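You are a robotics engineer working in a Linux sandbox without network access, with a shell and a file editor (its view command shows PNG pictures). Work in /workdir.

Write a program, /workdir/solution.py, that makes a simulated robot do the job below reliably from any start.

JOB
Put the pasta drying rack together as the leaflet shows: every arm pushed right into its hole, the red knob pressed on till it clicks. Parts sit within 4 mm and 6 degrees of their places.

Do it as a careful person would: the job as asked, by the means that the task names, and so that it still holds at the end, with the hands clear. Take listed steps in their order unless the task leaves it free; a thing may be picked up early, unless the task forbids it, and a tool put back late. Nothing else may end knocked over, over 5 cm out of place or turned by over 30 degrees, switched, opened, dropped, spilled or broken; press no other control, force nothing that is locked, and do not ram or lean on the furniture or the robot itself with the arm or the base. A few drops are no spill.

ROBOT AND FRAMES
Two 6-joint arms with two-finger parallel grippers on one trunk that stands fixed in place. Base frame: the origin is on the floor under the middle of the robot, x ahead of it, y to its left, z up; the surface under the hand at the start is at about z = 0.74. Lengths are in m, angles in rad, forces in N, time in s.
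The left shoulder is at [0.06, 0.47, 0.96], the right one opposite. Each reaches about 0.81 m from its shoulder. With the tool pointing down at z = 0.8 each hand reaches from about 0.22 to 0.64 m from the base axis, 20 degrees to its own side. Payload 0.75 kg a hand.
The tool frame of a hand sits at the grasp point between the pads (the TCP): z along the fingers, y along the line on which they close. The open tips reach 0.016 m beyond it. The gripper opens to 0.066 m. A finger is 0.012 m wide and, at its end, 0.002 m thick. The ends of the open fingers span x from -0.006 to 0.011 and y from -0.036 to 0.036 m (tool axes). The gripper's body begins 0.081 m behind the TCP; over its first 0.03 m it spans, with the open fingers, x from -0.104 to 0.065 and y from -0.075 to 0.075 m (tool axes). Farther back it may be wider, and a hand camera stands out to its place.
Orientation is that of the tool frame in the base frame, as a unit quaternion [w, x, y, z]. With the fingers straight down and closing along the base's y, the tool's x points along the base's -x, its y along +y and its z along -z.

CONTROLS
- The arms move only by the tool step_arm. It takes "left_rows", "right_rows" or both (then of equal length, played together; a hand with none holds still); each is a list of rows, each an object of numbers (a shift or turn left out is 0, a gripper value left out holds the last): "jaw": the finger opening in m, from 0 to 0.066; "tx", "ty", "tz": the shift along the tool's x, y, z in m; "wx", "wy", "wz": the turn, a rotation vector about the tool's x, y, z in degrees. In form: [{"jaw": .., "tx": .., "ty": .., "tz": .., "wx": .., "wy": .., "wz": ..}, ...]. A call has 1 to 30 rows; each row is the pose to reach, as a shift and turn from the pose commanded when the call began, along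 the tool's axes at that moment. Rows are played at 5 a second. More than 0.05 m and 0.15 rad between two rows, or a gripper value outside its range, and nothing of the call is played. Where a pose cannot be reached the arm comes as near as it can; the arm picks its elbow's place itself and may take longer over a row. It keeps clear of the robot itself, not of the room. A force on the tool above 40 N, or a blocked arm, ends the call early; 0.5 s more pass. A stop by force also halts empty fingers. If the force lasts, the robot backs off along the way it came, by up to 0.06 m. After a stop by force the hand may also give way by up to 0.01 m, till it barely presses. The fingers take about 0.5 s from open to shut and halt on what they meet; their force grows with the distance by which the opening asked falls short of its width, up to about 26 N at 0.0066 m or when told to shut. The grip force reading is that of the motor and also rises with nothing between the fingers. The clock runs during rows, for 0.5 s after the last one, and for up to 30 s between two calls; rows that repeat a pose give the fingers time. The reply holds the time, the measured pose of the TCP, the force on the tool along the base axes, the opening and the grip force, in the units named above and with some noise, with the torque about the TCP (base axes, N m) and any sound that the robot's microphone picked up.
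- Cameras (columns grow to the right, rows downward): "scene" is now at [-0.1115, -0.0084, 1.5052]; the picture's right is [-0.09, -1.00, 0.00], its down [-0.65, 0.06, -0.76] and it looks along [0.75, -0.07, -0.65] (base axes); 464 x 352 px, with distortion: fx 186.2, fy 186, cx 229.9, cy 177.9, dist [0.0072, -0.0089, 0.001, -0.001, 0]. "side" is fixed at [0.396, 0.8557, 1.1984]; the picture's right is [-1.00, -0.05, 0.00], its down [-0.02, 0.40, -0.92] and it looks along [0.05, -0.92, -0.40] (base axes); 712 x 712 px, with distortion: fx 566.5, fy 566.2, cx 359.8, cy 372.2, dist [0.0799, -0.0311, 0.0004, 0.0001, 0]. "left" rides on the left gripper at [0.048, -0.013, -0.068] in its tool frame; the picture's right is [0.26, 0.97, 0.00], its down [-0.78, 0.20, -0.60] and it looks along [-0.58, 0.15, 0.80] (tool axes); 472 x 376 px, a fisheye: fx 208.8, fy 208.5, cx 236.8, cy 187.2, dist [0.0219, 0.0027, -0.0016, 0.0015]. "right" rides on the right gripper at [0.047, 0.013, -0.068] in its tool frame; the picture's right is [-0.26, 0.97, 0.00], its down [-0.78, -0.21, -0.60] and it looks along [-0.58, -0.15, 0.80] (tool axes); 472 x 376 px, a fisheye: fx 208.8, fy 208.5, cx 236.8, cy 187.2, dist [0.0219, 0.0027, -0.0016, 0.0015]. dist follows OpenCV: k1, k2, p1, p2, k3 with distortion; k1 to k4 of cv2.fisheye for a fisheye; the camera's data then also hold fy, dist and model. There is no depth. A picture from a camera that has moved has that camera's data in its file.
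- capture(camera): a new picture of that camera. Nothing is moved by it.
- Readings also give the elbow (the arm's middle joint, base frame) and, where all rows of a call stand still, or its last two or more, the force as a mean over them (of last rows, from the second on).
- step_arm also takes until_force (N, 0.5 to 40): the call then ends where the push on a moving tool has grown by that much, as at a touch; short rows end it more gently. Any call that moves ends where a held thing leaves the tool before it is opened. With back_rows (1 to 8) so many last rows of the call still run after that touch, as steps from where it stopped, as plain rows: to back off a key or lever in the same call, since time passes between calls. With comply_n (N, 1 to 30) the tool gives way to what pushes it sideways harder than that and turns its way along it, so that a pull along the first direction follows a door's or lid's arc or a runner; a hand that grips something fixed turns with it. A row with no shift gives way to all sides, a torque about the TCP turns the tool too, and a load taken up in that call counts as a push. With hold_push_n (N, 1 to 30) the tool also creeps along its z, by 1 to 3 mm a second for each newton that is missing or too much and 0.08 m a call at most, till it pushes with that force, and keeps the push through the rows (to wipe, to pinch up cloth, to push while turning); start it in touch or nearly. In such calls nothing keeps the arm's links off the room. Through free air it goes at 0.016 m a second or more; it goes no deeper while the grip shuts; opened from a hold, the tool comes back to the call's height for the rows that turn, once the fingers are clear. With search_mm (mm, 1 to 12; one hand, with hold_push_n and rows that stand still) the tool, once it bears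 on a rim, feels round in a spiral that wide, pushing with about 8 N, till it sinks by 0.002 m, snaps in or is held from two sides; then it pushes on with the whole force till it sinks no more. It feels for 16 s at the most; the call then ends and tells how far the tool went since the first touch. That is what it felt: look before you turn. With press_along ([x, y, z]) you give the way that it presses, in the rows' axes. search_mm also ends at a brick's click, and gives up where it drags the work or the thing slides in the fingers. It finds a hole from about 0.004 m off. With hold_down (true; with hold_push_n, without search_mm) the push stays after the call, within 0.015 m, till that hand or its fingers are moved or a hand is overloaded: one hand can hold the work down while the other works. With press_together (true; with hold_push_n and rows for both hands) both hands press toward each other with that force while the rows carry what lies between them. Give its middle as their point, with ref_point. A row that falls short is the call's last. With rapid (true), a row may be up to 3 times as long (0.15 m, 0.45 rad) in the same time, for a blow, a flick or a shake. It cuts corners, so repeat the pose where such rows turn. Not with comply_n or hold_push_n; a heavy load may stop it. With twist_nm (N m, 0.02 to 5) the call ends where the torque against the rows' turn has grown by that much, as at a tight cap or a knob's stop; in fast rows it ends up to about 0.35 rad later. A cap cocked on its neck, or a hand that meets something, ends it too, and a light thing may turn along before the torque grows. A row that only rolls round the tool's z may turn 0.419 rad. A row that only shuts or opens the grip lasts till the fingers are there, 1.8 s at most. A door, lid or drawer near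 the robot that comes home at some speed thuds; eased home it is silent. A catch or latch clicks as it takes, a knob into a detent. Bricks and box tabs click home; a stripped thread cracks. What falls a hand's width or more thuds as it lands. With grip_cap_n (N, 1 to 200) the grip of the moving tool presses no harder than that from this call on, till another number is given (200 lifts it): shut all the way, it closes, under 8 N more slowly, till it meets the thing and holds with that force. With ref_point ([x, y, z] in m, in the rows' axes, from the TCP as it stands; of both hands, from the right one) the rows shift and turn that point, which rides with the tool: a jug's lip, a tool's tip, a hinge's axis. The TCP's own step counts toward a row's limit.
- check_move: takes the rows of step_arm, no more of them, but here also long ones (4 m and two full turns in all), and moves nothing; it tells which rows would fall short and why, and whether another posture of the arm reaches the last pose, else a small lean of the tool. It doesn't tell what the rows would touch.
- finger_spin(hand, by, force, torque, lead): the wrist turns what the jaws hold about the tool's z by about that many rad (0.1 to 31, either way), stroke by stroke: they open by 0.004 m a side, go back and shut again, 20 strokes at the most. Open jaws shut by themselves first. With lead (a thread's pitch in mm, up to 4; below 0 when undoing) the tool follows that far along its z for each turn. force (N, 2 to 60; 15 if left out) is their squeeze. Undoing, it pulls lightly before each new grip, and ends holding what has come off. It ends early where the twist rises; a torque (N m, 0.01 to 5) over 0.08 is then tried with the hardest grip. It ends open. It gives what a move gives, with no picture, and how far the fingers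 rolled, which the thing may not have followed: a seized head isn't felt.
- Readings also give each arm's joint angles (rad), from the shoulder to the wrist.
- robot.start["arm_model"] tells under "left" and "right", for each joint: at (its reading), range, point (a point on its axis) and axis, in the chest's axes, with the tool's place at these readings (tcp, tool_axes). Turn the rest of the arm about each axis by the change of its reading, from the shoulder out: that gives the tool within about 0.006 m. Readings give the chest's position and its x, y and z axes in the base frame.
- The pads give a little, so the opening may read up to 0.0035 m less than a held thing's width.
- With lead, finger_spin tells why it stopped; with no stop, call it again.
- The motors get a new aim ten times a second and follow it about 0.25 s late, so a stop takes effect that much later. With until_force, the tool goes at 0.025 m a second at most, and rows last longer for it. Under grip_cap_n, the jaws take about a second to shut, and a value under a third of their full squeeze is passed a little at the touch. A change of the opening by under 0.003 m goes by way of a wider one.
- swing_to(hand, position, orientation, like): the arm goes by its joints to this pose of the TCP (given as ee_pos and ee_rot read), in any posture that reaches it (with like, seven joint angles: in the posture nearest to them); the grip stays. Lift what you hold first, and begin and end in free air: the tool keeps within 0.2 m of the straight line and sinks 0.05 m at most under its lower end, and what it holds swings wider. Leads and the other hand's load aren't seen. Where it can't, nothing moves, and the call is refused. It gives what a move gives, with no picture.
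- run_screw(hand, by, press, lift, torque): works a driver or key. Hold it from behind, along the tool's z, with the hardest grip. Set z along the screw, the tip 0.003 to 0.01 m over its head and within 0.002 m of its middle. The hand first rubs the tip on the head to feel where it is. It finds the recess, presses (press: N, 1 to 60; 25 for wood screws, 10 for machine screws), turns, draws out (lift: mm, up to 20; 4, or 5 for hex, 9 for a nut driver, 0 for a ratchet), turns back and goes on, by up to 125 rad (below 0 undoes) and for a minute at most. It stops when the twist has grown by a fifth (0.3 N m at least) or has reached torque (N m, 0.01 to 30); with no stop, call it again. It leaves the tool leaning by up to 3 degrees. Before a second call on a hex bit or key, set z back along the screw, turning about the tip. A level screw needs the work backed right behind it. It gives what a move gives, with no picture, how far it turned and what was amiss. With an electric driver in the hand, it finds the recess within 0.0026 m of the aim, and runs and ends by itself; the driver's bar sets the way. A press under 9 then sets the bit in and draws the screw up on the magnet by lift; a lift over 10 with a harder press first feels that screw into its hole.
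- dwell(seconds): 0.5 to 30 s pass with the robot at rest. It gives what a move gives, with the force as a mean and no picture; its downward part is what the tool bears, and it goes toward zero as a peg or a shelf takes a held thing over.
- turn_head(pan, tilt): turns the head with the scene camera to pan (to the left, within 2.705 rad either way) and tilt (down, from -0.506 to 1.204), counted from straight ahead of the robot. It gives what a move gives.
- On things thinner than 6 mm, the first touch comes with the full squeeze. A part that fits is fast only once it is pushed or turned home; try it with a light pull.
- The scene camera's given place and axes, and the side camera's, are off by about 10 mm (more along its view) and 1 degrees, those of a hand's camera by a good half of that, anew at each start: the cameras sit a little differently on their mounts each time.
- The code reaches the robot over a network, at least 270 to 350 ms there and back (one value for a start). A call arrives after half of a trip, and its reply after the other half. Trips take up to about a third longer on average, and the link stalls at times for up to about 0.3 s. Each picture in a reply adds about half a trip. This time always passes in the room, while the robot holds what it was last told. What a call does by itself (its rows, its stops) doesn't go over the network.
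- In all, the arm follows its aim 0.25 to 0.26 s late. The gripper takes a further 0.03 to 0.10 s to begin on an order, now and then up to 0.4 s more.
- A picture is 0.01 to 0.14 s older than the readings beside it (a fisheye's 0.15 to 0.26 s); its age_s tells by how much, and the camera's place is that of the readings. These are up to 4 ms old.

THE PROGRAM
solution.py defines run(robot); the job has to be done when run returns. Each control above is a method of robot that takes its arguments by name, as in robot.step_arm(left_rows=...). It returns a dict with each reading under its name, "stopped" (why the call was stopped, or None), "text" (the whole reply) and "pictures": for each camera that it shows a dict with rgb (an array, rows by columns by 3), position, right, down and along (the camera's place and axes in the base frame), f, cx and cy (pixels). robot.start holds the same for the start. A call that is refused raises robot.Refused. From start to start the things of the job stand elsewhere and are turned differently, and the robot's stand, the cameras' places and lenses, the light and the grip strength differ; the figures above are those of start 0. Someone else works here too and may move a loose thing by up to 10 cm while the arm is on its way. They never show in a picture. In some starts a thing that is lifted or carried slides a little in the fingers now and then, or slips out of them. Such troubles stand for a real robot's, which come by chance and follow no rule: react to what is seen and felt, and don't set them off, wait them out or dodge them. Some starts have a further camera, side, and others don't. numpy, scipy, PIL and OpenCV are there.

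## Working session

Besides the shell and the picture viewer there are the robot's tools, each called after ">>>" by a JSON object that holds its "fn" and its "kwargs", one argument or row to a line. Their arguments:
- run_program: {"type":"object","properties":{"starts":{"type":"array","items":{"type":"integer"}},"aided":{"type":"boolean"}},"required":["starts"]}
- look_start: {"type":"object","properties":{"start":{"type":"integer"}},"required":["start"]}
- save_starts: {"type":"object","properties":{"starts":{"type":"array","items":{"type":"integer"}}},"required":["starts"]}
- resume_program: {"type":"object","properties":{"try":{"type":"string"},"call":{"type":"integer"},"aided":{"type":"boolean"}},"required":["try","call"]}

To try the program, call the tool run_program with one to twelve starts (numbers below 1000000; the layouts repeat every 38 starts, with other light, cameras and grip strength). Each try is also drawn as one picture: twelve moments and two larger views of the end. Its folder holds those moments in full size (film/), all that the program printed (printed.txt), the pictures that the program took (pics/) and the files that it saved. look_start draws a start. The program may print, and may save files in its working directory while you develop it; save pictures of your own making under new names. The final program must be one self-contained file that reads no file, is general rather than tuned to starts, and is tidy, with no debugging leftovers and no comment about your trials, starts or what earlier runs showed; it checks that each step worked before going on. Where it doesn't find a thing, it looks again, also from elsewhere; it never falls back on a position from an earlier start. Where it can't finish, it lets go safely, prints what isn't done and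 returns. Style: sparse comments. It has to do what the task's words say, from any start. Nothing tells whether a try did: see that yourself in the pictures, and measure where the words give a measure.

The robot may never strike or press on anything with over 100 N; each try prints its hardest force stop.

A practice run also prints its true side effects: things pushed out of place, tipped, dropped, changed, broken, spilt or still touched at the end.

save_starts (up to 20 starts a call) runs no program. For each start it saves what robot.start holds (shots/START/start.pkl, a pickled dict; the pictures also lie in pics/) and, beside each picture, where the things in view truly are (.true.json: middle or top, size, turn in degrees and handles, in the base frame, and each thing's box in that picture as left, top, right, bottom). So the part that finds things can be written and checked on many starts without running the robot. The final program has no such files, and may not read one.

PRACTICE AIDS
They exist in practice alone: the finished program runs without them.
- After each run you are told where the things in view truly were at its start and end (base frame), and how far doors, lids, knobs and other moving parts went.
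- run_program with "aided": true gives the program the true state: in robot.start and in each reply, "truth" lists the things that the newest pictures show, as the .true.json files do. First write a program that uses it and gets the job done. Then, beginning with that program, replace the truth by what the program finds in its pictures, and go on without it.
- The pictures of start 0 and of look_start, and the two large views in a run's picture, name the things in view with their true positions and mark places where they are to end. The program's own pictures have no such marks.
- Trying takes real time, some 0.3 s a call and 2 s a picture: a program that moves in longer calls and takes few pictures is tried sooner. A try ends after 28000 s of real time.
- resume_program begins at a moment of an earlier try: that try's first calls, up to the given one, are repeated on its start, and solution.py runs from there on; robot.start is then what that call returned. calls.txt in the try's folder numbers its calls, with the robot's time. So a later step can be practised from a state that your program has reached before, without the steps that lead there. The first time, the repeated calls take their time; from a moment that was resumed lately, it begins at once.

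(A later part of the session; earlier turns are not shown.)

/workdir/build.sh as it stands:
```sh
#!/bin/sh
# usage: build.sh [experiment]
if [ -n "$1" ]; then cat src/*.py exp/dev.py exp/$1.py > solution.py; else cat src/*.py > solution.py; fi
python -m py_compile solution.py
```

```bash
cd /workdir && sed -n 331,640p src/g_job.py; cat src/z_run.py; cat exp/dev.py exp/knob.py exp/short.py
```

```text
            if cost[k] > 50:
                raise Stuck(f"the {part.name} can't be brought to its hole like this")
            H = options[k][1]
            if seen is not None and norm(gap(H, before)[:3]) < 0.015 and norm(gap(H, before)[3:]) < 0.3:
                break
            before, hand = H, arm.forward(q[k, 0])
            target = apply(H, -Z * 0.025) + Z * 0.02 if part is DOWEL else H[:3, 3]
            self.watch(watcher, target, heading(hand[:3, 2]) + side * arm.flip[1] * -1, elevation, distance,
                       np.vstack(arm.body(q[k], arm.width, arm.load)))
            site, seen = see(watcher)
        arm.travel(q[k, 0])
        return watcher, site, seen, inv(site) @ H

    def see_foot(self, arm, learn=False):
        view = arm.look()
        fit = locate(view, foot_shape, self.foot, view.doubt(self.foot, 0.02, 0.07), "foot", True)
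        foot = view.upright(fit.pose, FOOT_TOP)
        if learn:
            shift = foot[:3, 3] - self.foot[:3, 3]
            self.skew = self.skew + shift
            self.correct(shift, foot[:3, 3], np.inf)
        self.foot = foot
        return foot, fit.pose

    def work_place(self):
        """The place for the foot that suits both arms best, with a clear way to it and room to turn."""
        start = self.foot[:3, 3]
        places = lattice(np.arange(0.38, 0.6, 0.01), np.arange(-0.14, 0.15, 0.01), [FOOT_TOP])
        ways = start + (places - start)[:, None] * np.linspace(0.3, 1, 8)[:, None]
        room = {k: norm((np.abs(apply(inv(T), ways)[..., :2]) - half).clip(0), axis=2) for k, (T, half) in enumerate(self.slabs[1:])}
        room.update({name: norm(ways[..., None, :2] - balls[:, :2], axis=3).min(2) - 0.02
                     for name, balls in self.bodies.items() if name != "rack"})
        cost = norm((places[:, :2] - HOME) * [1.5, 1], axis=1)
        cost += 10 * (0.126 - np.min([*room.values(), np.ones(ways.shape[:2])], 0)).clip(0).max(1)
        lasting = [r[:, -1] for name, r in room.items() if not str(name).startswith("post")]
        return places[np.argmin(cost + 0.5 * (0.17 - np.min([*lasting, np.ones(len(places))], 0)).clip(0))]

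    def astray(self):
        return (self.work_place() - self.rack[:3, 3]) * [1, 1, 0]

    def draw_foot(self):
        """Slides the foot, by the fingertips in its socket, to where both hands can work at it."""
        self.survey()
        shift = self.work_place() - self.foot[:3, 3]
        if norm(shift) < 0.04:
            return
        choices = []
        for arm, pitch, swerve in itertools.product(self.arms, (75, 65, 55), (0, -25, 25, -50, 50)):
            R = aim(heading(self.foot[:3, 3] - arm.shoulder) + swerve * DEG, pitch * DEG)
            T = frame(self.foot[:3, 3] - Z * 0.009, R) @ frame([-PAD[0], 0, -0.016])
            q, ease = arm.ease([[frame(s) @ T for s in (Z * 0.06, Z * 0, shift / 2, shift, shift + Z * 0.04)]])
            room = self.room(arm, q[0] - 0.04 * np.eye(6)[1], 0, ignore=("other arm",)).min()
            choices.append((0.01 * (abs(swerve) - pitch) - 2 * ease[0] + 60 * max(0.01 - room, 0) + 100 * (ease[0] < 0.04), arm, T))
        cost, arm, T = min(choices, key=lambda choice: choice[0])
        if cost > 50:
            return
        G = inv(self.foot) @ T
        arm.travel(arm.inverse(frame(Z * 0.06) @ T)[0][0, 0], OPEN)
        T = self.see_foot(arm)[1] @ G
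        arm.grip(0)
        arm.slide(frame(Z * 0.02) @ T)
        arm.settle(frame(Z * 0.018) @ T, 0.002)
        arm.slide(T, step=0.005, free=False)
        arm.slide(frame(shift + unit(shift) * 0.008) @ T, step=0.005, free=False)
        arm.slide(frame(-unit(shift) * 0.003) @ arm.pose, frame(Z * 0.05) @ arm.pose, free=False)
        arm.grip(OPEN)

    def sockets(self):
        """The four ways the post fits the foot; those that face the first hole to a hand cost least."""
        return [(0.4 * min(abs(wrap(heading((self.foot @ Q)[:, 0]) - way)) for way in FACING.values()), self.foot @ Q @ DOWN)
                for Q in QUARTERS]

    def set_post(self):
        self.survey()
        arm = self.holder() or self.fetch_any(POST, self.sockets())
        watcher, site, seen, hole = self.bring(arm, self.sockets, self.see_foot, 100 * DEG, 35 * DEG, 0.165)
        joint = Joint(arm, watcher, foot_shape, site, seen, hole)
        if not joint.drive(joint.enter()):
            joint.back_off(0.03)
            raise Trouble("the post wouldn't go right in")
        self.let_go(arm, POST)
        self.bodies["post"] = placed(site @ hole @ DOWN @ SEAT, POST.balls)
        seat = joint.last @ hole @ DOWN @ SEAT
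        x = gap(seat, locate(watcher.look(), self.rack_shape, seat, spread(0.005, 0.04), "post", True).pose)
        if abs(x[2]) > 0.004 or norm(x[:2]) > 0.007:
            raise Trouble("the post isn't down in the foot")
        self.note_rack(site @ hole @ DOWN @ SEAT)

    def turn_rack(self, angle):
        """Turns the rack by the top of its post, by as much of the angle as one stroke allows, walking it toward its place."""
        options, tracks = [], []
        for share, (rank, pitch), way in itertools.product((1, 0.7, 0.5, 0.3), enumerate((50, 40, 60)), np.arange(24) * 15 * DEG):
            G = turn(Z * way) @ frame([-0.004, 0, 0.231 if self.count > 6 else 0.224], aim(0, pitch * DEG)) @ frame(-PAD)
            stroke = angle * share + np.sign(angle) * 5 * DEG
            track = [self.rack @ turn(Z * a) @ G for a in np.linspace(0, stroke, 9)]
            tracks.append([frame(Z * 0.02) @ track[0] @ frame(-Z * 0.06)] + track + [track[-1] @ frame(-Z * 0.05)])
            options.append((2 * (1 - share) + 0.1 * rank, G, stroke))
        choices = []
        for arm in (arm for arm in self.arms if not arm.part):
            q, ease = arm.ease(tracks)
            choices += [(options[k][0] - 2 * ease[k] + 0.1 * np.abs(q[k, :, 3]).max(), arm, q[k, 0], *options[k][1:])
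                        for k in np.flatnonzero(ease > 0.1)]
        if not choices:
            raise Trouble("the rack is out of reach")
        _, arm, q, G, stroke = min(choices, key=lambda choice: choice[0])
        arm.travel(q, OPEN)
        T = self.see_rack(arm)
        arm.slide(T @ G @ frame(-Z * 0.035))
        self.close_on(arm, POST, self.rack_shape, T, G)
        start, centre, astray = arm.pose, (arm.pose @ inv(G))[:3, 3], self.astray()
        shift = unit(astray) * min(norm(astray), 0.012 * abs(stroke))

        def pose(t, rise):
            return frame(centre + shift * t + Z * rise) @ turn(Z * stroke * t) @ frame(-centre) @ start

        # Rising as it turns, the tenon takes weight off the foot; else the post would slip between the pads.
        rise, eased = 0.002 + min(0.008 * abs(stroke), 0.01), 1 - 3 * DEG / abs(stroke)
        try:
            arm.slide(*[pose(t, 0.002 + (rise - 0.002) * t) for t in np.linspace(0, 1, 25)],
                      *[pose(eased, rise * t) for t in (1, 0.5, 0, 0)], free=False)
        finally:
            made = rotvec(arm.pose @ inv(start))[2]
            self.note_rack(frame(shift * made / stroke) @ self.rack @ turn(Z * np.sign(made) * max(abs(made) - 3 * DEG, 0)))
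            self.let_go(arm, POST)
        self.see_rack(arm, 0.12)

    def needed_turn(self, arm, i):
        """How far to turn the rack so that the arm can work at hole i."""
        G = inv(arm.held) if arm.part else next(grasps(DOWEL, frame(R=aim(0, 0))))[2]
        off = wrap(FACING[arm.side] - heading(-(self.rack @ HOLES[i])[:, 2]))
        angles = np.r_[0, off + np.arange(-40, 41, 5) * DEG]
        ease = arm.ease([entry(DOWEL, self.rack @ turn(Z * a) @ HOLES[i], G) for a in angles])[1]
        if abs(off) < 28 * DEG and ease[0] > 0.1:
            return 0
        near = np.minimum(np.minimum(ease[1:-2], ease[2:-1]), ease[3:])
        angle = angles[2:-1][np.argmax(near - 0.25 * np.abs(angles[2:-1] - off))]
        return angle if abs(angle) > 8 * DEG else 0

    def face(self, arm, i):
        for k in range(10):
            angle = self.needed_turn(arm, i)
            if not angle and (arm.part or k > 4 or norm(self.astray() * [1.5, 1, 0]) < 0.06):
                return
            self.turn_rack(angle or np.pi / 2)
            self.park()
        raise Trouble("the rack wouldn't turn")

    def fetch_dowel(self, i):
        options, spots = [], self.candidates(DOWEL)
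        for arm in self.arms:
            angle = self.needed_turn(arm, i)
            holes = [(0, self.rack @ turn(Z * angle) @ HOLES[i])]
            for spot in spots:
                options.append((self.plan(arm, DOWEL, spot, holes)[0] + abs(angle) + 3 * self.failures(spot.pose), arm, spot))
        cost, arm, spot = min(options, key=lambda option: option[0])
        if cost > 50:
            self.tried += [spot.pose[:3, 3] for spot in spots]
            raise Trouble("no loose arm is within reach")
        self.face(arm, i)
        self.fetch(arm, DOWEL, spot, [(0, self.rack @ HOLES[i])])
        return arm

    def insert_dowel(self, i):
        arm = self.holder() or self.fetch_dowel(i)
        if awkward(DOWEL, inv(arm.held)):
            raise Stuck("the arm has swung in the fingers")
        if self.entries(arm, DOWEL, inv(arm.held), [(0, self.rack @ HOLES[i])])[0][0] > 50 or self.tries > 1:
            self.face(arm, i)
        watcher, site, seen, hole = self.bring(arm, lambda: [(0, self.rack @ HOLES[i])], self.see_site, 80 * DEG, 8 * DEG, 0.15)
        joint = Joint(arm, watcher, partial(rack_shape, count=i), site, seen, hole)
        joint.stroke(joint.enter())
        self.count = i + 1
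        self.note_rack(self.rack)
        self.let_go(arm, DOWEL)

    def gauge(self, arm, i):
        """How deep arm i sits in its hole, and its pose."""
        view = arm.look()
        H = locate(view, self.rack_shape, self.rack, view.doubt(self.rack, 0.008, 0.06), "rack", True).pose @ HOLES[i]
        cov = spread([0.0015, 0.0015, 0.008], [0.05, 0.02, 0.01], Z * 0.06)
        T = locate(view, DOWEL.sunk_shape, H @ frame(Z * (0.022 - DOWEL_HALF)), cov, f"arm {i + 1}", True).pose
        return apply(inv(H) @ T, Z * DOWEL_HALF)[2], respun(T, H)

    def seat_dowel(self, i):
        """Measures arm i from where it can be gripped, and strokes it on while it stands proud."""
        T, options = self.rack @ HOLES[i] @ frame(Z * (HOLE_DEPTH - DOWEL_HALF)), []
        for arm, angle in itertools.product(self.arms, (45, 55, 65)):
            G = turn(Y * angle * DEG) @ turn(Z * np.pi) @ frame(-PAD)
            q, ease = arm.ease([[T @ G @ frame(-Z * (0.05 + 0.01 * (self.tries % 3))), T @ G, T @ frame(Z * 0.015) @ G]])
            options.append((norm(q[0, 0] - arm.q) + 100 * (ease[0] < 0.02), arm, G, q[0, 0]))
        cost, arm, G, q = min(options, key=lambda option: option[0])
        if cost > 50:
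            raise Trouble(f"arm {i + 1} is out of reach")
        arm.travel(q, DOWEL.jaw)
        for least in (0.0265, 0.026, 0.0255):
            depth, T = self.gauge(arm, i)
            if depth > least:
                return
            arm.slide(T @ G @ frame(-Z * 0.015))
            arm.settle(T @ G, 0.0015)
            arm.grip(DOWEL.width + 0.007)
            arm.grip(0, 1)
            with suppress(Trouble):
                arm.nudge(*np.outer(np.linspace(0.002, HOLE_DEPTH + 0.012 - depth, 8), T[:3, 2]))
            self.let_go(arm, DOWEL)
        raise Trouble(f"arm {i + 1} wouldn't go right in")

    def set_dowel(self, i):
        self.survey()
        if self.count == i or len(self.spots[DOWEL]) > 7 - i:
            self.count = i
            self.insert_dowel(i)
        self.seat_dowel(i)

    def crowns(self):
        return [(0, self.rack @ frame(Z * POST_LENGTH) @ turn(Z * a) @ DOWN) for a in np.arange(24) * 15 * DEG]

    def press_knob(self):
        arm = self.holder() or self.fetch_any(KNOB, self.crowns())
        watcher, site, seen, hole = self.bring(arm, self.crowns, self.see_site, 105 * DEG, 15 * DEG, 0.145)
        joint = Joint(arm, watcher, self.rack_shape, site, seen, hole)
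        joint.enter()
        if not joint.press():
            raise Trouble("the knob didn't click")
        self.crowned = True
        self.note_rack(self.rack)
        self.let_go(arm, KNOB)
        return watcher

    def set_knob(self):
        self.survey()
        if self.crowned:
            watcher = self.arms[self.tries % 2]
            top = apply(self.rack, Z * POST_LENGTH)
            self.watch(watcher, top, heading(top - watcher.shoulder), 20 * DEG, 0.16)
        else:
            watcher = self.press_knob()
        view = watcher.look()
        crown = locate(view, self.rack_shape, self.rack, view.doubt(self.rack, 0.01, 0.06), "rack", True).pose @ CROWN
        knob = locate(view, KNOB.sunk_shape, crown, spread([0.001, 0.001, 0.004], 0.03), "knob on the post", True).pose
        if gap(crown, knob)[2] > 0.005:
            raise Trouble("the knob stands proud")

    # -------------------------------------------------------- carrying on after trouble

    def withdraw(self, arm):
        """Takes a hand that is close to something a little way up or back, whichever gives more room."""
        poses = [frame(Z * up) @ arm.pose @ frame(-Z * back) for up, back in ((0, 0), (0.03, 0.03), (0, 0.04), (0.04, 0))]
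        ways = [(T, arm.trace([T], arm.q)) for T in poses]
        rooms = [(min(self.room(arm, q, arm.width, arm.load)[0], 0.03), T) for T, q in ways if q is not None]
        T = max(rooms, key=lambda option: option[0], default=(0, poses[0]))[1]
        if T is not poses[0]:
            arm.slide(T)

    def recover(self, trouble):
        for arm in self.arms:
            if arm.part and arm.width < arm.part.width - 0.007:
                arm.part = None
            with suppress(Trouble):
                if not arm.part:
                    arm.grip(max(arm.width, DOWEL.jaw))
                self.withdraw(arm)
        if self.holder() and (isinstance(trouble, Stuck) or self.tries == 3):
            with suppress(Trouble):
                self.put_back(self.holder())

    def attempt(self, step):
        for self.tries in range(TRIES):
            try:
                return step()
            except (Trouble, ValueError) as trouble:
                self.recover(trouble)
                if self.tries == TRIES - 1:
                    raise Trouble(trouble)

    def stand_clear(self):
        if self.holder():
            self.put_back(self.holder())
        self.park()

    def agenda(self):
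        steps = {"readying the hands": self.prepare, "finding the foot": self.register,
                 "placing the foot": self.draw_foot, "fitting the post": self.set_post}
        steps.update({f"fitting arm {i + 1}": partial(self.set_dowel, i) for i in range(len(HOLES))})
        return {**steps, "pressing on the knob": self.set_knob}


def run(robot):
    job = Job(robot)
    agenda = job.agenda()
    try:
        for name in list(agenda):
            job.attempt(agenda[name])
            del agenda[name]
        print("The rack is put together.")
    except Trouble as trouble:
        print(f"Stopped because {trouble}. Not done: {', '.join(agenda)}.")
    try:
        job.attempt(job.stand_clear)
    except Trouble as trouble:
        print(f"The hands aren't clear because {trouble}.")
import pickle,time,traceback,sys
np.set_printoptions(precision=4, suppress=True, linewidth=200)
class _Log:
    n=0; f=open('log.pkl','wb')
    def append(s,x): pickle.dump(x,s.f); s.f.flush(); s.n+=1
    def __len__(s): return s.n
SPENT={}; LOG=_Log(); NOTES=[]; DEV=open('dev.txt','w'); T0=time.time(); ROB=[None]; JOB=[None]
def say(*a): print('%4d'%(len(LOG)-1),*a,file=DEV,flush=True)
class Logged:
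    def __init__(s,r):
        s._r=r; s.start=r.start; s.Refused=r.Refused; LOG.append(('start',{},r.start)); s.truth=r.start.get('truth') or []; ROB[0]=s; s.known={}; s.watch()
    def watch(s):
        for n in ('rack foot','rack post','top knob'):
            for t in s.thing(n):
                c=np.array(t['centre'])
                if n in s.known and norm(c-s.known[n])>0.02 and c[2]<0.88 and (n!='top knob' or c[2]<.78): say('MOVED',n,s.known[n],c,t['tilt'])
                s.known[n]=c
    def __getattr__(s,n):
        f=getattr(s._r,n)
        def g(**k):
            t0=time.time()
            try: o=f(**k); SPENT[n]=SPENT.get(n,0)+time.time()-t0
            except s.Refused as e: say("REFUSED",n,e); raise
            LOG.append((n,k,o))
            if o.get('pictures') and 'truth' in o: s.truth=o['truth']; s.watch()
            ex=[l for l in o['text'].split('\n') if not l.startswith(('t:','left_','right_','chest','head','taken','left joints allow','right joints allow','every row','stops so far'))]
            if ex: say('NOTE',n,ex)
            return o
        return g
    def thing(s,n): return [t for t in s.truth if t['name']==n]
def mm(x): return (np.asarray(x)*np.repeat([1000,1/DEG],3)[:len(x)]).round(1)
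def tr(n):
    return [(t['centre'],t['yaw'],t['tilt']) for t in ROB[0].thing(n) if n!='drying arm' or t['centre'][2]>.8]
def true_depths():
    r=ROB[0]; p=r.thing('rack post'); f=r.known.get('rack foot')
    if not p or f is None: return None
    c=np.array(p[0]['centre']); out={}
    for t in r.thing('drying arm'):
        d=np.array(t['centre'])
        if d[2]>.83:
            ax=c+(c-f)*[1,1,0]*(d[2]-c[2])/0.105; i=int(round((d[2]-0.8505)/0.01662)); out[i]=round(1000*(0.095-norm((d-ax)[:2])),1)
    return dict(sorted((k,float(v)) for k,v in out.items()))
def hook(cls,name,after=None,before=None):
    f=getattr(cls,name) if cls else globals()[name]
    def g(*a,**k):
        if before: before(*a,**k)
        o=f(*a,**k)
        if after: after(o,*a,**k)
        return o
    setattr(cls,name,g) if cls else globals().__setitem__(name,g)
_vi=View.__init__
def _init(s,*a,**k): _vi(s,*a,**k); s.call=len(LOG)-1
View.__init__=_init
def keep(view,shape,fit,tag): NOTES.append(dict(call=view.call,tag=tag,share=fit.share,T=fit.pose,cam=view.pose,uv=np.float32(view.project(apply(fit.pose,shape(view.eye(fit.pose))[:,:3])))))
_loc=locate
def locate(view,shape,T,cov,what,wide=False,wider=None):
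    fit=view.search(shape,T,cov) if wide else view.follow(shape,T,cov)
    if wider is not None and fit.share<0.72:
        f2=view.search(shape,T,wider)
        if f2.score>fit.score+3: say('   wider',what,'%.2f %.2f'%(fit.share,f2.share),'%.1f %.1f'%(fit.score,f2.score),mm(gap(T,f2.pose)),mm(gap(T,fit.pose))); fit=f2
    keep(view,shape,fit,what); NOTES[-1].update(prior=T,cov=cov,free=np.packbits(view.free>0.5))
    if wide or fit.share<0.6 or fit.surprise>6: say('   see',what,'%.2f %.0f'%(fit.share,fit.surprise),mm(gap(T,fit.pose)))
    class V:
        search=follow=staticmethod(lambda *a:fit)
    return _loc(V,shape,T,cov,what,wide)
hook(Joint,'compare',lambda o,s,v,a,b:say('     cmp %.2f %.2f'%(a.share,b.share),mm(gap(np.eye(4),o[0])),'sd',mm(np.sqrt(np.diag(o[1])))[:5],'read',mm(gap(np.eye(4),s.offset()))[:5]))
hook(Joint,'progress',lambda o,s:say('   progress',mm(np.array([o[0][2],o[1]])),mm(o[0][:2]),'%.0fN'%s.arm.reading('grasp_force'),true_depths() if s.part is DOWEL else tr({POST:'rack post',KNOB:'top knob'}[s.part]),[t[2] for t in tr('rack post')]))
hook(Joint,'creep',lambda o,s,*a:say('      creep',mm(s.offset()[:3,3])))
hook(Job,'survey',lambda o,s:say('SURVEY t=%d real=%d'%(s.state['t'],time.time()-T0),'foot',s.foot[:2,3],tr('rack foot'),{p.name:len(v) for p,v in s.spots.items()},true_depths()))
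hook(Job,'close_on',lambda o,s,arm,part,*a:say('  gripped',arm.side,part.name,arm.width,mm(gap(a[-1],inv(o)))))
hook(Job,'turn_rack',lambda o,s,a:say('  turned',s.rack[:2,3],'%.0f'%(heading(s.rack[:,0])/DEG),tr('rack post'),tr('rack foot')),lambda s,a:say('TURN %.0f'%(a/DEG),'%.0f'%(heading(s.rack[:,0])/DEG),tr('rack post')))
hook(Job,'register',lambda o,s:say('  errors',[(a.error/DEG).round(1) for a in s.arms],s.skew))
hook(Job,'work_place',lambda o,s:say('  place',o[:2],s.foot[:2,3]))
hook(Job,'see_foot',lambda o,s,*a:say('    foot',o[0][:2,3],'%.0f'%(heading(o[0][:,0])/DEG),tr('rack foot')))
_ls=least_squares
def least_squares(*a,**k):
    f=_ls(*a,**k); say('  misfit max %.1f rms %.2f'%(np.abs(f.fun).max(),np.sqrt((f.fun**2).mean()))); return f
def _g(o,s,arm,i): say('  gauge',i,'%.1f'%(1000*o[0]),true_depths())
hook(Job,'gauge',_g)
hook(Job,'seek',lambda o,s,n:(n!='foot' or s.pan) and say('  seek',n,len(o)))
hook(Job,'recognise',lambda o,s,v,p,T:p is KNOB and say('  knob seen',o[:3,3],'tilt %.0f head %.0f'%(np.arccos(o[2,2])/DEG,heading(o[:,2])/DEG),tr('top knob')))
hook(Joint,'press',lambda o,s:say('  pressed',o,tr('top knob')))
hook(Job,'put_back',lambda o,s,a:say('PUT BACK'))
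hook(Job,'recover',None,lambda s,t:(say('TROUBLE',repr(sys.exc_info()[1]),[(f.name,f.lineno) for f in traceback.extract_tb(sys.exc_info()[2])][1:])))
def _a(s,step):
    JOB[0]=s; name=getattr(step,'func',step).__name__; a=getattr(step,'args',()); say('STEP',name,a)
    st={k:v for k,v in s.__dict__.items() if k in KEEP}; st['arms']=[{k:v for k,v in arm.__dict__.items() if k in('command','bias','error','mount','camera_fix')} for arm in s.arms]
    STATES[len(LOG)-1]=pickle.dumps((name,a,st))
STATES={}; KEEP=('skew','foot','rack','count','tried','pan')
hook(Job,'attempt',None,_a)
main=run
def run(robot):
    try: main(Logged(robot))
    except Exception: say(traceback.format_exc()); print('CRASH',repr(sys.exc_info()[1]))
    finally:
        say('END real=%d'%(time.time()-T0),{k:int(v) for k,v in SPENT.items()}); pickle.dump(NOTES,open('notes.pkl','wb')); pickle.dump(STATES,open('states.pkl','wb'))
# post only, then lay the knob down in a random stance, then set it; the click is ignored on some starts
import zlib
def main(r):
    j=Job(r); rng=np.random.default_rng(zlib.crc32(r.start['pictures']['scene']['rgb'].tobytes()))
    for s in list(j.agenda().values())[:4]: j.attempt(s)
    j.survey()
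    if tr('top knob')[0][2]<10:
        tilt=rng.choice([70,103,103,140]); way=rng.uniform(0,360); say('LAY',tilt,way)
        def berths(arm):
            place=np.r_[arm.origin[:2,3],TABLE+.018]
            room=j.scene.open_table(); cost=norm((FIELD-place)[...,:2],axis=2)+6*(0.05-room).clip(0)+3*(norm((FIELD-arm.shoulder)[...,:2],axis=2)-rng.uniform(.5,.62)).clip(0)
            place=FIELD.reshape(-1,3)[cost.argmin()]+Z*(TABLE+.02)
            poses=[frame(place,R)@frame(-arm.held[:3,3]) for R in FROM_ABOVE+[aim(*a) for a in lattice(range(0,360,15),(35,),(0,180))*DEG]]
            axes=np.array([(T@arm.held)[:3,2] for T in poses]); want=aim(way*DEG,(tilt-90)*DEG)[:,2]
            return poses,6*np.abs(axes[:,2]-want[2])-3*axes@want
        def lay():
            j.survey(); arm=j.holder() or j.fetch_any(KNOB,j.crowns()); j.berths=berths; j.put_back(arm); del j.berths
        j.attempt(lay)
    if rng.random()<0.4:
        say('DEAF'); call=j.call
        def deaf(name,**k):
            o=call(name,**k); j.snaps=0; return o
        j.call=deaf
    j.attempt(j.set_knob); j.attempt(j.stand_clear); j.overview(); say('FINAL',tr('top knob'),tr('rack post'))
def main(r):
    j=Job(r)
    for s in list(j.agenda().values())[:6]: j.attempt(s)
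```

```bash
cd /workdir && ./build.sh full && cp -r src tmp/src_049
```

```text
(no output)
```

>>> {"fn": "run_program", "kwargs": {
  "starts": [126,127,128,129,130,131,132,133,134,135,136,137],
  "aided": true
}}

```text
start 126: the program ran to its end; ended at 1075 s after 763 calls; force stops 0; side effects: none; picture: runs/049_start126/film.png
truly, at the start (base frame, m): rack foot middle [0.521, -0.049, 0.753], turned -148.0 degrees; rack post middle [0.321, 0.152, 0.862], turned -175.0 degrees; drying arm middle [0.299, 0.28, 0.77], turned -90.0 degrees; drying arm middle [0.301, -0.32, 0.77], turned -90.0 degrees; drying arm middle [0.347, 0.28, 0.77], turned -90.0 degrees; drying arm middle [0.349, -0.32, 0.77], turned -90.0 degrees; drying arm middle [0.395, 0.28, 0.77], turned -90.0 degrees; drying arm middle [0.397, -0.32, 0.77], turned -90.0 degrees; drying arm middle [0.443, 0.28, 0.77], turned -90.0 degrees; drying arm middle [0.445, -0.32, 0.77], turned -90.0 degrees; top knob middle [0.51, -0.308, 0.773], turned -61.0 degrees; drying board middle [0.425, 0.28, 0.756], turned -90.0 degrees; drying board middle [0.425, -0.32, 0.754], turned -90.0 degrees
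truly, at the end (base frame, m): rack foot middle [0.452, 0.005, 0.753], turned 108.0 degrees; rack post middle [0.452, 0.005, 0.867], turned 18.0 degrees; drying arm middle [0.516, 0.024, 0.848], turned 17.0 degrees; drying arm middle [0.392, 0.034, 0.865], turned -26.0 degrees; drying arm middle [0.472, -0.058, 0.881], turned -73.0 degrees; drying arm middle [0.483, 0.064, 0.898], turned -118.0 degrees; drying arm middle [0.388, -0.013, 0.914], turned -164.0 degrees; drying arm middle [0.512, -0.024, 0.931], turned 154.0 degrees; drying arm middle [0.431, 0.068, 0.947], turned 108.0 degrees; drying arm middle [0.423, -0.054, 0.964], turned 64.0 degrees; top knob middle [0.452, 0.005, 1.0], turned 61.0 degrees; drying board middle [0.425, -0.32, 0.754], turned -90.0 degrees; drying board middle [0.425, 0.28, 0.756], turned -90.0 degrees
The rack is put together.

start 127: the program ran to its end; ended at 1002 s after 734 calls; force stops 0; side effects: none; picture: runs/049_start127/film.png
truly, at the start (base frame, m): rack foot middle [0.393, -0.024, 0.753], turned -31.0 degrees; rack post middle [0.665, 0.286, 0.862], turned 45.0 degrees; drying arm middle [0.325, 0.347, 0.77], turned -99.0 degrees; drying arm middle [0.334, -0.249, 0.77], turned -93.0 degrees; drying arm middle [0.372, 0.339, 0.77], turned -99.0 degrees; drying arm middle [0.381, -0.252, 0.77], turned -93.0 degrees; drying arm middle [0.42, 0.331, 0.77], turned -99.0 degrees; drying arm middle [0.429, -0.254, 0.77], turned -93.0 degrees; drying arm middle [0.467, 0.323, 0.77], turned -99.0 degrees; drying arm middle [0.477, -0.257, 0.77], turned -93.0 degrees; top knob middle [0.579, -0.309, 0.773], turned 151.0 degrees; drying board middle [0.449, 0.326, 0.756], turned -99.0 degrees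; drying board middle [0.457, -0.256, 0.754], turned -93.0 degrees
truly, at the end (base frame, m): rack foot middle [0.472, -0.003, 0.753], turned -77.0 degrees; rack post middle [0.472, -0.003, 0.867], turned 13.0 degrees; drying arm middle [0.407, -0.019, 0.914], turned -166.0 degrees; drying arm middle [0.417, 0.034, 0.865], turned -34.0 degrees; drying arm middle [0.458, 0.062, 0.947], turned 103.0 degrees; drying arm middle [0.509, 0.052, 0.898], turned -123.0 degrees; drying arm middle [0.485, -0.068, 0.881], turned -79.0 degrees; drying arm middle [0.527, -0.04, 0.931], turned 146.0 degrees; drying arm middle [0.537, 0.01, 0.848], turned 12.0 degrees; drying arm middle [0.435, -0.058, 0.964], turned -124.0 degrees; top knob middle [0.472, -0.003, 1.0], turned -121.0 degrees; drying board middle [0.449, 0.326, 0.756], turned -99.0 degrees; drying board middle [0.458, -0.256, 0.754], turned -93.0 degrees
The rack is put together.

start 128: the program ran to its end; ended at 1090 s after 753 calls; force stops 0; side effects: none; picture: runs/049_start128/film.png
truly, at the start (base frame, m): rack foot middle [0.485, 0.095, 0.753], turned -169.0 degrees; rack post middle [0.626, 0.096, 0.862], turned -144.0 degrees; drying arm middle [0.364, 0.319, 0.77], turned -89.0 degrees; drying arm middle [0.369, -0.206, 0.77], turned -114.0 degrees; drying arm middle [0.412, 0.321, 0.77], turned -89.0 degrees; drying arm middle [0.412, -0.226, 0.77], turned -114.0 degrees; drying arm middle [0.46, 0.322, 0.77], turned -89.0 degrees; drying arm middle [0.456, -0.245, 0.77], turned -114.0 degrees; drying arm middle [0.508, 0.323, 0.77], turned -89.0 degrees; drying arm middle [0.5, -0.265, 0.77], turned -114.0 degrees; top knob middle [0.576, -0.239, 0.773], turned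 -103.0 degrees; drying board middle [0.482, -0.257, 0.754], turned -114.0 degrees; drying board middle [0.49, 0.323, 0.756], turned -89.0 degrees
truly, at the end (base frame, m): rack foot middle [0.467, -0.002, 0.753], turned 148.0 degrees; rack post middle [0.467, -0.002, 0.867], turned -122.0 degrees; drying arm middle [0.532, 0.011, 0.865], turned 11.0 degrees; drying arm middle [0.432, -0.06, 0.848], turned 59.0 degrees; drying arm middle [0.483, -0.066, 0.898], turned -76.0 degrees; drying arm middle [0.41, 0.033, 0.881], turned -31.0 degrees; drying arm middle [0.402, -0.015, 0.931], turned -168.0 degrees; drying arm middle [0.501, 0.055, 0.914], turned -121.0 degrees; drying arm middle [0.454, 0.063, 0.964], turned 101.0 degrees; drying arm middle [0.523, -0.037, 0.947], turned -32.0 degrees; top knob middle [0.467, -0.002, 1.0], turned -30.0 degrees; drying board middle [0.489, 0.323, 0.756], turned -89.0 degrees
The rack is put together.

start 129: the program ran to its end; ended at 1267 s after 872 calls; force stops 0; side effects: none; picture: runs/049_start129/film.png
truly, at the start (base frame, m): rack foot middle [0.479, 0.022, 0.753], turned 157.0 degrees; rack post middle [0.612, 0.259, 0.862], turned 71.0 degrees; drying arm middle [0.282, 0.263, 0.77], turned -89.0 degrees; drying arm middle [0.283, -0.27, 0.77], turned -103.0 degrees; drying arm middle [0.33, 0.264, 0.77], turned -89.0 degrees; drying arm middle [0.33, -0.281, 0.77], turned -103.0 degrees; drying arm middle [0.378, 0.264, 0.77], turned -89.0 degrees; drying arm middle [0.377, -0.291, 0.77], turned -103.0 degrees; drying arm middle [0.426, 0.265, 0.77], turned -89.0 degrees; drying arm middle [0.424, -0.302, 0.77], turned -103.0 degrees; top knob middle [0.52, -0.386,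 0.773], turned 158.0 degrees; drying board middle [0.408, 0.265, 0.756], turned -89.0 degrees; drying board middle [0.404, -0.297, 0.754], turned -103.0 degrees
truly, at the end (base frame, m): rack foot middle [0.474, -0.018, 0.753], turned 105.0 degrees; rack post middle [0.474, -0.018, 0.867], turned 15.0 degrees; drying arm middle [0.538, -0.002, 0.848], turned 14.0 degrees; drying arm middle [0.418, 0.017, 0.865], turned -32.0 degrees; drying arm middle [0.489, -0.083, 0.881], turned -77.0 degrees; drying arm middle [0.506, 0.04, 0.898], turned -119.0 degrees; drying arm middle [0.409, -0.034, 0.914], turned -166.0 degrees; drying arm middle [0.53, -0.053, 0.931], turned 148.0 degrees; drying arm middle [0.458, 0.046, 0.947], turned 103.0 degrees; drying arm middle [0.442, -0.076, 0.964], turned 61.0 degrees; top knob middle [0.474, -0.018, 1.0], turned -83.0 degrees; drying board middle [0.406, -0.298, 0.754], turned -103.0 degrees; drying board middle [0.407, 0.265, 0.756], turned -89.0 degrees
The rack is put together.

start 130: the program ran to its end; ended at 1077 s after 767 calls; force stops 0; side effects: none; picture: runs/049_start130/film.png
truly, at the start (base frame, m): rack foot middle [0.571, 0.067, 0.753], turned -16.0 degrees; rack post middle [0.365, 0.076, 0.862], turned -67.0 degrees; drying arm middle [0.352, 0.333, 0.77], turned -97.0 degrees; drying arm middle [0.337, -0.251, 0.77], turned -92.0 degrees; drying arm middle [0.4, 0.327, 0.77], turned -97.0 degrees; drying arm middle [0.385, -0.252, 0.77], turned -92.0 degrees; drying arm middle [0.447, 0.32, 0.77], turned -97.0 degrees; drying arm middle [0.433, -0.254, 0.77], turned -92.0 degrees; drying arm middle [0.495, 0.314, 0.77], turned -97.0 degrees; drying arm middle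 [0.481, -0.255, 0.77], turned -92.0 degrees; top knob middle [0.657, -0.296, 0.761], turned 121.0 degrees; drying board middle [0.477, 0.317, 0.756], turned -97.0 degrees; drying board middle [0.461, -0.254, 0.754], turned -92.0 degrees
truly, at the end (base frame, m): rack foot middle [0.469, -0.002, 0.753], turned -35.0 degrees; rack post middle [0.469, -0.002, 0.867], turned -125.0 degrees; drying arm middle [0.534, 0.008, 0.865], turned 9.0 degrees; drying arm middle [0.433, -0.058, 0.848], turned 57.0 degrees; drying arm middle [0.479, -0.068, 0.898], turned -82.0 degrees; drying arm middle [0.414, 0.034, 0.881], turned -34.0 degrees; drying arm middle [0.46, 0.063, 0.964], turned 98.0 degrees; drying arm middle [0.506, 0.053, 0.914], turned -123.0 degrees; drying arm middle [0.404, -0.015, 0.931], turned -169.0 degrees; drying arm middle [0.524, -0.039, 0.947], turned -33.0 degrees; top knob middle [0.469, -0.002, 1.0], turned 129.0 degrees; drying board middle [0.477, 0.317, 0.756], turned -97.0 degrees; drying board middle [0.464, -0.254, 0.754], turned -92.0 degrees
The rack is put together.

start 131: the program ran to its end; ended at 999 s after 728 calls; force stops 0; side effects: none; picture: runs/049_start131/film.png
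truly, at the start (base frame, m): rack foot middle [0.488, 0.038, 0.753], turned 69.0 degrees; rack post middle [0.328, 0.193, 0.862], turned -165.0 degrees; drying arm middle [0.28, 0.336, 0.77], turned -82.0 degrees; drying arm middle [0.301, -0.208, 0.77], turned -92.0 degrees; drying arm middle [0.327, 0.343, 0.77], turned -82.0 degrees; drying arm middle [0.349, -0.209, 0.77], turned -92.0 degrees; drying arm middle [0.375, 0.35, 0.77], turned -82.0 degrees; drying arm middle [0.397, -0.211, 0.77], turned -92.0 degrees; drying arm middle [0.422, 0.357, 0.77], turned -82.0 degrees; drying arm middle [0.445, -0.212, 0.77], turned -92.0 degrees; top knob middle [0.53, -0.225, 0.773], turned -118.0 degrees; drying board middle [0.405, 0.354, 0.756], turned -82.0 degrees; drying board middle [0.425, -0.212, 0.754], turned -92.0 degrees
truly, at the end (base frame, m): rack foot middle [0.449, 0.015, 0.753], turned 49.0 degrees; rack post middle [0.449, 0.015, 0.867], turned -131.0 degrees; drying arm middle [0.452, -0.051, 0.898], turned -87.0 degrees; drying arm middle [0.407, -0.036, 0.848], turned 51.0 degrees; drying arm middle [0.383, 0.011, 0.931], turned -176.0 degrees; drying arm middle [0.397, 0.057, 0.881], turned -39.0 degrees; drying arm middle [0.446, 0.081, 0.964], turned 92.0 degrees; drying arm middle [0.492, 0.066, 0.914], turned -131.0 degrees; drying arm middle [0.515, 0.018, 0.865], turned 2.0 degrees; drying arm middle [0.499, -0.028, 0.947], turned -41.0 degrees; top knob middle [0.449, 0.015, 1.0], turned -160.0 degrees; drying board middle [0.405, 0.354, 0.756], turned -82.0 degrees; drying board middle [0.426, -0.212, 0.754], turned -92.0 degrees
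The rack is put together.

start 132: the program ran to its end; ended at 1469 s after 973 calls; force stops 0; side effects: none; picture: runs/049_start132/film.png
truly, at the start (base frame, m): rack foot middle [0.407, 0.098, 0.753], turned -53.0 degrees; rack post middle [0.301, 0.302, 0.862], turned 31.0 degrees; drying arm middle [0.349, 0.43, 0.77], turned -90.0 degrees; drying arm middle [0.357, -0.185, 0.77], turned -81.0 degrees; drying arm middle [0.397, 0.43, 0.77], turned -90.0 degrees; drying arm middle [0.404, -0.178, 0.77], turned -81.0 degrees; drying arm middle [0.445, 0.43, 0.77], turned -90.0 degrees; drying arm middle [0.452, -0.17, 0.77], turned -81.0 degrees; drying arm middle [0.493, 0.43, 0.77], turned -90.0 degrees; drying arm middle [0.499, -0.163, 0.77], turned -81.0 degrees; top knob middle [0.614, -0.176, 0.773], turned -35.0 degrees; drying board middle [0.479, -0.166, 0.754], turned -81.0 degrees; drying board middle [0.475, 0.43, 0.756], turned -90.0 degrees
truly, at the end (base frame, m): rack foot middle [0.439, 0.053, 0.753], turned -16.0 degrees; rack post middle [0.439, 0.053, 0.867], turned 164.0 degrees; drying arm middle [0.408, 0.112, 0.931], turned 117.0 degrees; drying arm middle [0.368, -0.397, 0.746], turned -160.0 degrees; drying arm middle [0.503, 0.034, 0.914], turned -17.0 degrees; drying arm middle [0.407, -0.139, 0.77], turned -83.0 degrees; drying arm middle [0.459, 0.116, 0.881], turned 72.0 degrees; drying arm middle [0.38, 0.022, 0.898], turned -153.0 degrees; drying arm middle [0.376, 0.073, 0.848], turned 162.0 degrees; drying arm middle [0.471, -0.005, 0.865], turned -61.0 degrees; top knob middle [0.621, -0.169, 0.773], turned -37.0 degrees; drying board middle [0.475, 0.43, 0.756], turned -90.0 degrees
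Stopped because the fingers missed the arm. Not done: fitting arm 7, fitting arm 8, pressing on the knob.

start 133: the program ran to its end; ended at 1140 s after 846 calls; force stops 0; side effects: none; picture: runs/049_start133/film.png
truly, at the start (base frame, m): rack foot middle [0.369, 0.049, 0.753], turned -135.0 degrees; rack post middle [0.612, 0.345, 0.862], turned -55.0 degrees; drying arm middle [0.292, 0.308, 0.77], turned -90.0 degrees; drying arm middle [0.299, -0.244, 0.77], turned -92.0 degrees; drying arm middle [0.34, 0.307, 0.77], turned -90.0 degrees; drying arm middle [0.347, -0.245, 0.77], turned -92.0 degrees; drying arm middle [0.388, 0.307, 0.77], turned -90.0 degrees; drying arm middle [0.395, -0.247, 0.77], turned -92.0 degrees; drying arm middle [0.436, 0.307, 0.77], turned -90.0 degrees; drying arm middle [0.443, -0.249, 0.77], turned -92.0 degrees; top knob middle [0.6, -0.281, 0.761], turned 13.0 degrees; drying board middle [0.418, 0.307, 0.756], turned -90.0 degrees; drying board middle [0.423, -0.248, 0.754], turned -92.0 degrees
truly, at the end (base frame, m): rack foot middle [0.471, -0.006, 0.753], turned -120.0 degrees; rack post middle [0.471, -0.006, 0.867], turned -120.0 degrees; drying arm middle [0.535, 0.009, 0.865], turned 13.0 degrees; drying arm middle [0.413, 0.028, 0.881], turned -31.0 degrees; drying arm middle [0.406, -0.022, 0.931], turned -167.0 degrees; drying arm middle [0.505, 0.051, 0.914], turned -121.0 degrees; drying arm middle [0.455, 0.058, 0.964], turned 104.0 degrees; drying arm middle [0.437, -0.064, 0.848], turned 60.0 degrees; drying arm middle [0.486, -0.071, 0.898], turned -77.0 degrees; drying arm middle [0.528, -0.04, 0.947], turned 150.0 degrees; top knob middle [0.471, -0.006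, 1.0], turned 89.0 degrees; drying board middle [0.418, 0.307, 0.756], turned -90.0 degrees; drying board middle [0.424, -0.248, 0.754], turned -92.0 degrees
The rack is put together.

start 134: the program ran to its end; ended at 1049 s after 722 calls; force stops 0; side effects: none; picture: runs/049_start134/film.png
truly, at the start (base frame, m): rack foot middle [0.411, -0.084, 0.753], turned -13.0 degrees; rack post middle [0.529, 0.305, 0.874], turned -81.0 degrees; drying arm middle [0.349, 0.185, 0.77], turned -76.0 degrees; drying arm middle [0.357, -0.339, 0.77], turned -97.0 degrees; drying arm middle [0.396, 0.196, 0.77], turned -76.0 degrees; drying arm middle [0.405, -0.345, 0.77], turned -97.0 degrees; drying arm middle [0.442, 0.208, 0.77], turned -76.0 degrees; drying arm middle [0.453, -0.351, 0.77], turned -97.0 degrees; drying arm middle [0.489, 0.22, 0.77], turned -76.0 degrees; drying arm middle [0.5, -0.357, 0.77], turned -97.0 degrees; top knob middle [0.631, -0.31, 0.773], turned -115.0 degrees; drying board middle [0.471, 0.215, 0.756], turned -76.0 degrees; drying board middle [0.48, -0.354, 0.754], turned -97.0 degrees
truly, at the end (base frame, m): rack foot middle [0.459, -0.027, 0.753], turned -32.0 degrees; rack post middle [0.459, -0.027, 0.867], turned -121.0 degrees; drying arm middle [0.523, -0.012, 0.865], turned 12.0 degrees; drying arm middle [0.426, -0.084, 0.848], turned 60.0 degrees; drying arm middle [0.444, 0.038, 0.964], turned 102.0 degrees; drying arm middle [0.494, 0.029, 0.914], turned -123.0 degrees; drying arm middle [0.393, -0.041, 0.93], turned 12.0 degrees; drying arm middle [0.516, -0.06, 0.947], turned 151.0 degrees; drying arm middle [0.474, -0.091, 0.898], turned 103.0 degrees; drying arm middle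 [0.401, 0.006, 0.881], turned -30.0 degrees; top knob middle [0.459, -0.027, 1.0], turned -116.0 degrees; drying board middle [0.481, -0.354, 0.754], turned -97.0 degrees
The rack is put together.

start 135: the program ran to its end; ended at 1094 s after 785 calls; force stops 0; side effects: none; picture: runs/049_start135/film.png
truly, at the start (base frame, m): rack foot middle [0.49, 0.041, 0.753], turned 132.0 degrees; rack post middle [0.778, 0.252, 0.862], turned 8.0 degrees; drying arm middle [0.441, 0.308, 0.77], turned -85.0 degrees; drying arm middle [0.451, -0.27, 0.77], turned -90.0 degrees; drying arm middle [0.488, 0.312, 0.77], turned -85.0 degrees; drying arm middle [0.499, -0.27, 0.77], turned -90.0 degrees; drying arm middle [0.536, 0.316, 0.77], turned -85.0 degrees; drying arm middle [0.547, -0.27, 0.77], turned -90.0 degrees; drying arm middle [0.584, 0.321, 0.77], turned -85.0 degrees; drying arm middle [0.595, -0.27, 0.77], turned -90.0 degrees; top knob middle [0.739, -0.27, 0.761], turned -88.0 degrees; drying board middle [0.566, 0.319, 0.756], turned -85.0 degrees; drying board middle [0.575, -0.27, 0.754], turned -90.0 degrees
truly, at the end (base frame, m): rack foot middle [0.454, 0.0, 0.753], turned 59.0 degrees; rack post middle [0.454, 0.0, 0.867], turned -120.0 degrees; drying arm middle [0.519, 0.016, 0.865], turned 13.0 degrees; drying arm middle [0.422, -0.058, 0.848], turned 61.0 degrees; drying arm middle [0.472, -0.064, 0.898], turned -74.0 degrees; drying arm middle [0.486, 0.058, 0.914], turned 61.0 degrees; drying arm middle [0.39, -0.016, 0.931], turned 14.0 degrees; drying arm middle [0.397, 0.033, 0.881], turned 150.0 degrees; drying arm middle [0.439, 0.065, 0.964], turned -77.0 degrees; drying arm middle [0.512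, -0.032, 0.947], turned -30.0 degrees; top knob middle [0.454, 0.0, 1.0], turned -60.0 degrees
The rack is put together.

start 136: the program ran to its end; ended at 1026 s after 726 calls; force stops 0; side effects: none; picture: runs/049_start136/film.png
truly, at the start (base frame, m): rack foot middle [0.502, -0.023, 0.753], turned -55.0 degrees; rack post middle [0.492, 0.182, 0.862], turned 127.0 degrees; drying arm middle [0.33, 0.321, 0.77], turned -87.0 degrees; drying arm middle [0.351, -0.27, 0.77], turned -90.0 degrees; drying arm middle [0.378, 0.324, 0.77], turned -87.0 degrees; drying arm middle [0.399, -0.27, 0.77], turned -90.0 degrees; drying arm middle [0.426, 0.326, 0.77], turned -87.0 degrees; drying arm middle [0.447, -0.27, 0.77], turned -90.0 degrees; drying arm middle [0.474, 0.328, 0.77], turned -87.0 degrees; drying arm middle [0.495, -0.27, 0.77], turned -90.0 degrees; top knob middle [0.617, -0.266, 0.773], turned 28.0 degrees; drying board middle [0.456, 0.327, 0.756], turned -87.0 degrees; drying board middle [0.475, -0.27, 0.754], turned -90.0 degrees
truly, at the end (base frame, m): rack foot middle [0.47, 0.001, 0.753], turned -165.0 degrees; rack post middle [0.471, 0.001, 0.867], turned 15.0 degrees; drying arm middle [0.534, 0.019, 0.848], turned 16.0 degrees; drying arm middle [0.412, 0.033, 0.865], turned -29.0 degrees; drying arm middle [0.487, -0.063, 0.881], turned -76.0 degrees; drying arm middle [0.502, 0.06, 0.898], turned -118.0 degrees; drying arm middle [0.407, -0.017, 0.914], turned -164.0 degrees; drying arm middle [0.439, -0.057, 0.964], turned 62.0 degrees; drying arm middle [0.452, 0.065, 0.947], turned 106.0 degrees; drying arm middle [0.528, -0.031, 0.931], turned -29.0 degrees; top knob middle [0.471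, 0.001, 1.0], turned 15.0 degrees; drying board middle [0.455, 0.327, 0.756], turned -87.0 degrees; drying board middle [0.476, -0.27, 0.754], turned -90.0 degrees
The rack is put together.

start 137: the program ran to its end; ended at 1062 s after 772 calls; force stops 0; side effects: none; picture: runs/049_start137/film.png
truly, at the start (base frame, m): rack foot middle [0.415, -0.066, 0.753], turned 38.0 degrees; rack post middle [0.656, -0.019, 0.862], turned -149.0 degrees; drying arm middle [0.312, 0.21, 0.77], turned -85.0 degrees; drying arm middle [0.372, -0.378, 0.77], turned -85.0 degrees; drying arm middle [0.359, 0.215, 0.77], turned -85.0 degrees; drying arm middle [0.42, -0.374, 0.77], turned -85.0 degrees; drying arm middle [0.407, 0.219, 0.77], turned -85.0 degrees; drying arm middle [0.467, -0.37, 0.77], turned -85.0 degrees; drying arm middle [0.455, 0.224, 0.77], turned -85.0 degrees; drying arm middle [0.515, -0.366, 0.77], turned -85.0 degrees; top knob middle [0.59, -0.293, 0.773], turned -101.0 degrees; drying board middle [0.437, 0.222, 0.756], turned -85.0 degrees; drying board middle [0.495, -0.367, 0.754], turned -85.0 degrees
truly, at the end (base frame, m): rack foot middle [0.464, -0.007, 0.753], turned 57.0 degrees; rack post middle [0.464, -0.007, 0.867], turned -123.0 degrees; drying arm middle [0.529, 0.007, 0.865], turned 12.0 degrees; drying arm middle [0.5, 0.049, 0.914], turned -123.0 degrees; drying arm middle [0.476, -0.072, 0.898], turned -80.0 degrees; drying arm middle [0.52, -0.043, 0.947], turned 147.0 degrees; drying arm middle [0.449, 0.058, 0.964], turned 103.0 degrees; drying arm middle [0.429, -0.063, 0.848], turned 58.0 degrees; drying arm middle [0.399, -0.019, 0.931], turned -170.0 degrees; drying arm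 middle [0.41, 0.032, 0.881], turned -35.0 degrees; top knob middle [0.464, -0.007, 1.0], turned -11.0 degrees; drying board middle [0.494, -0.367, 0.754], turned -85.0 degrees
The rack is put together.
```

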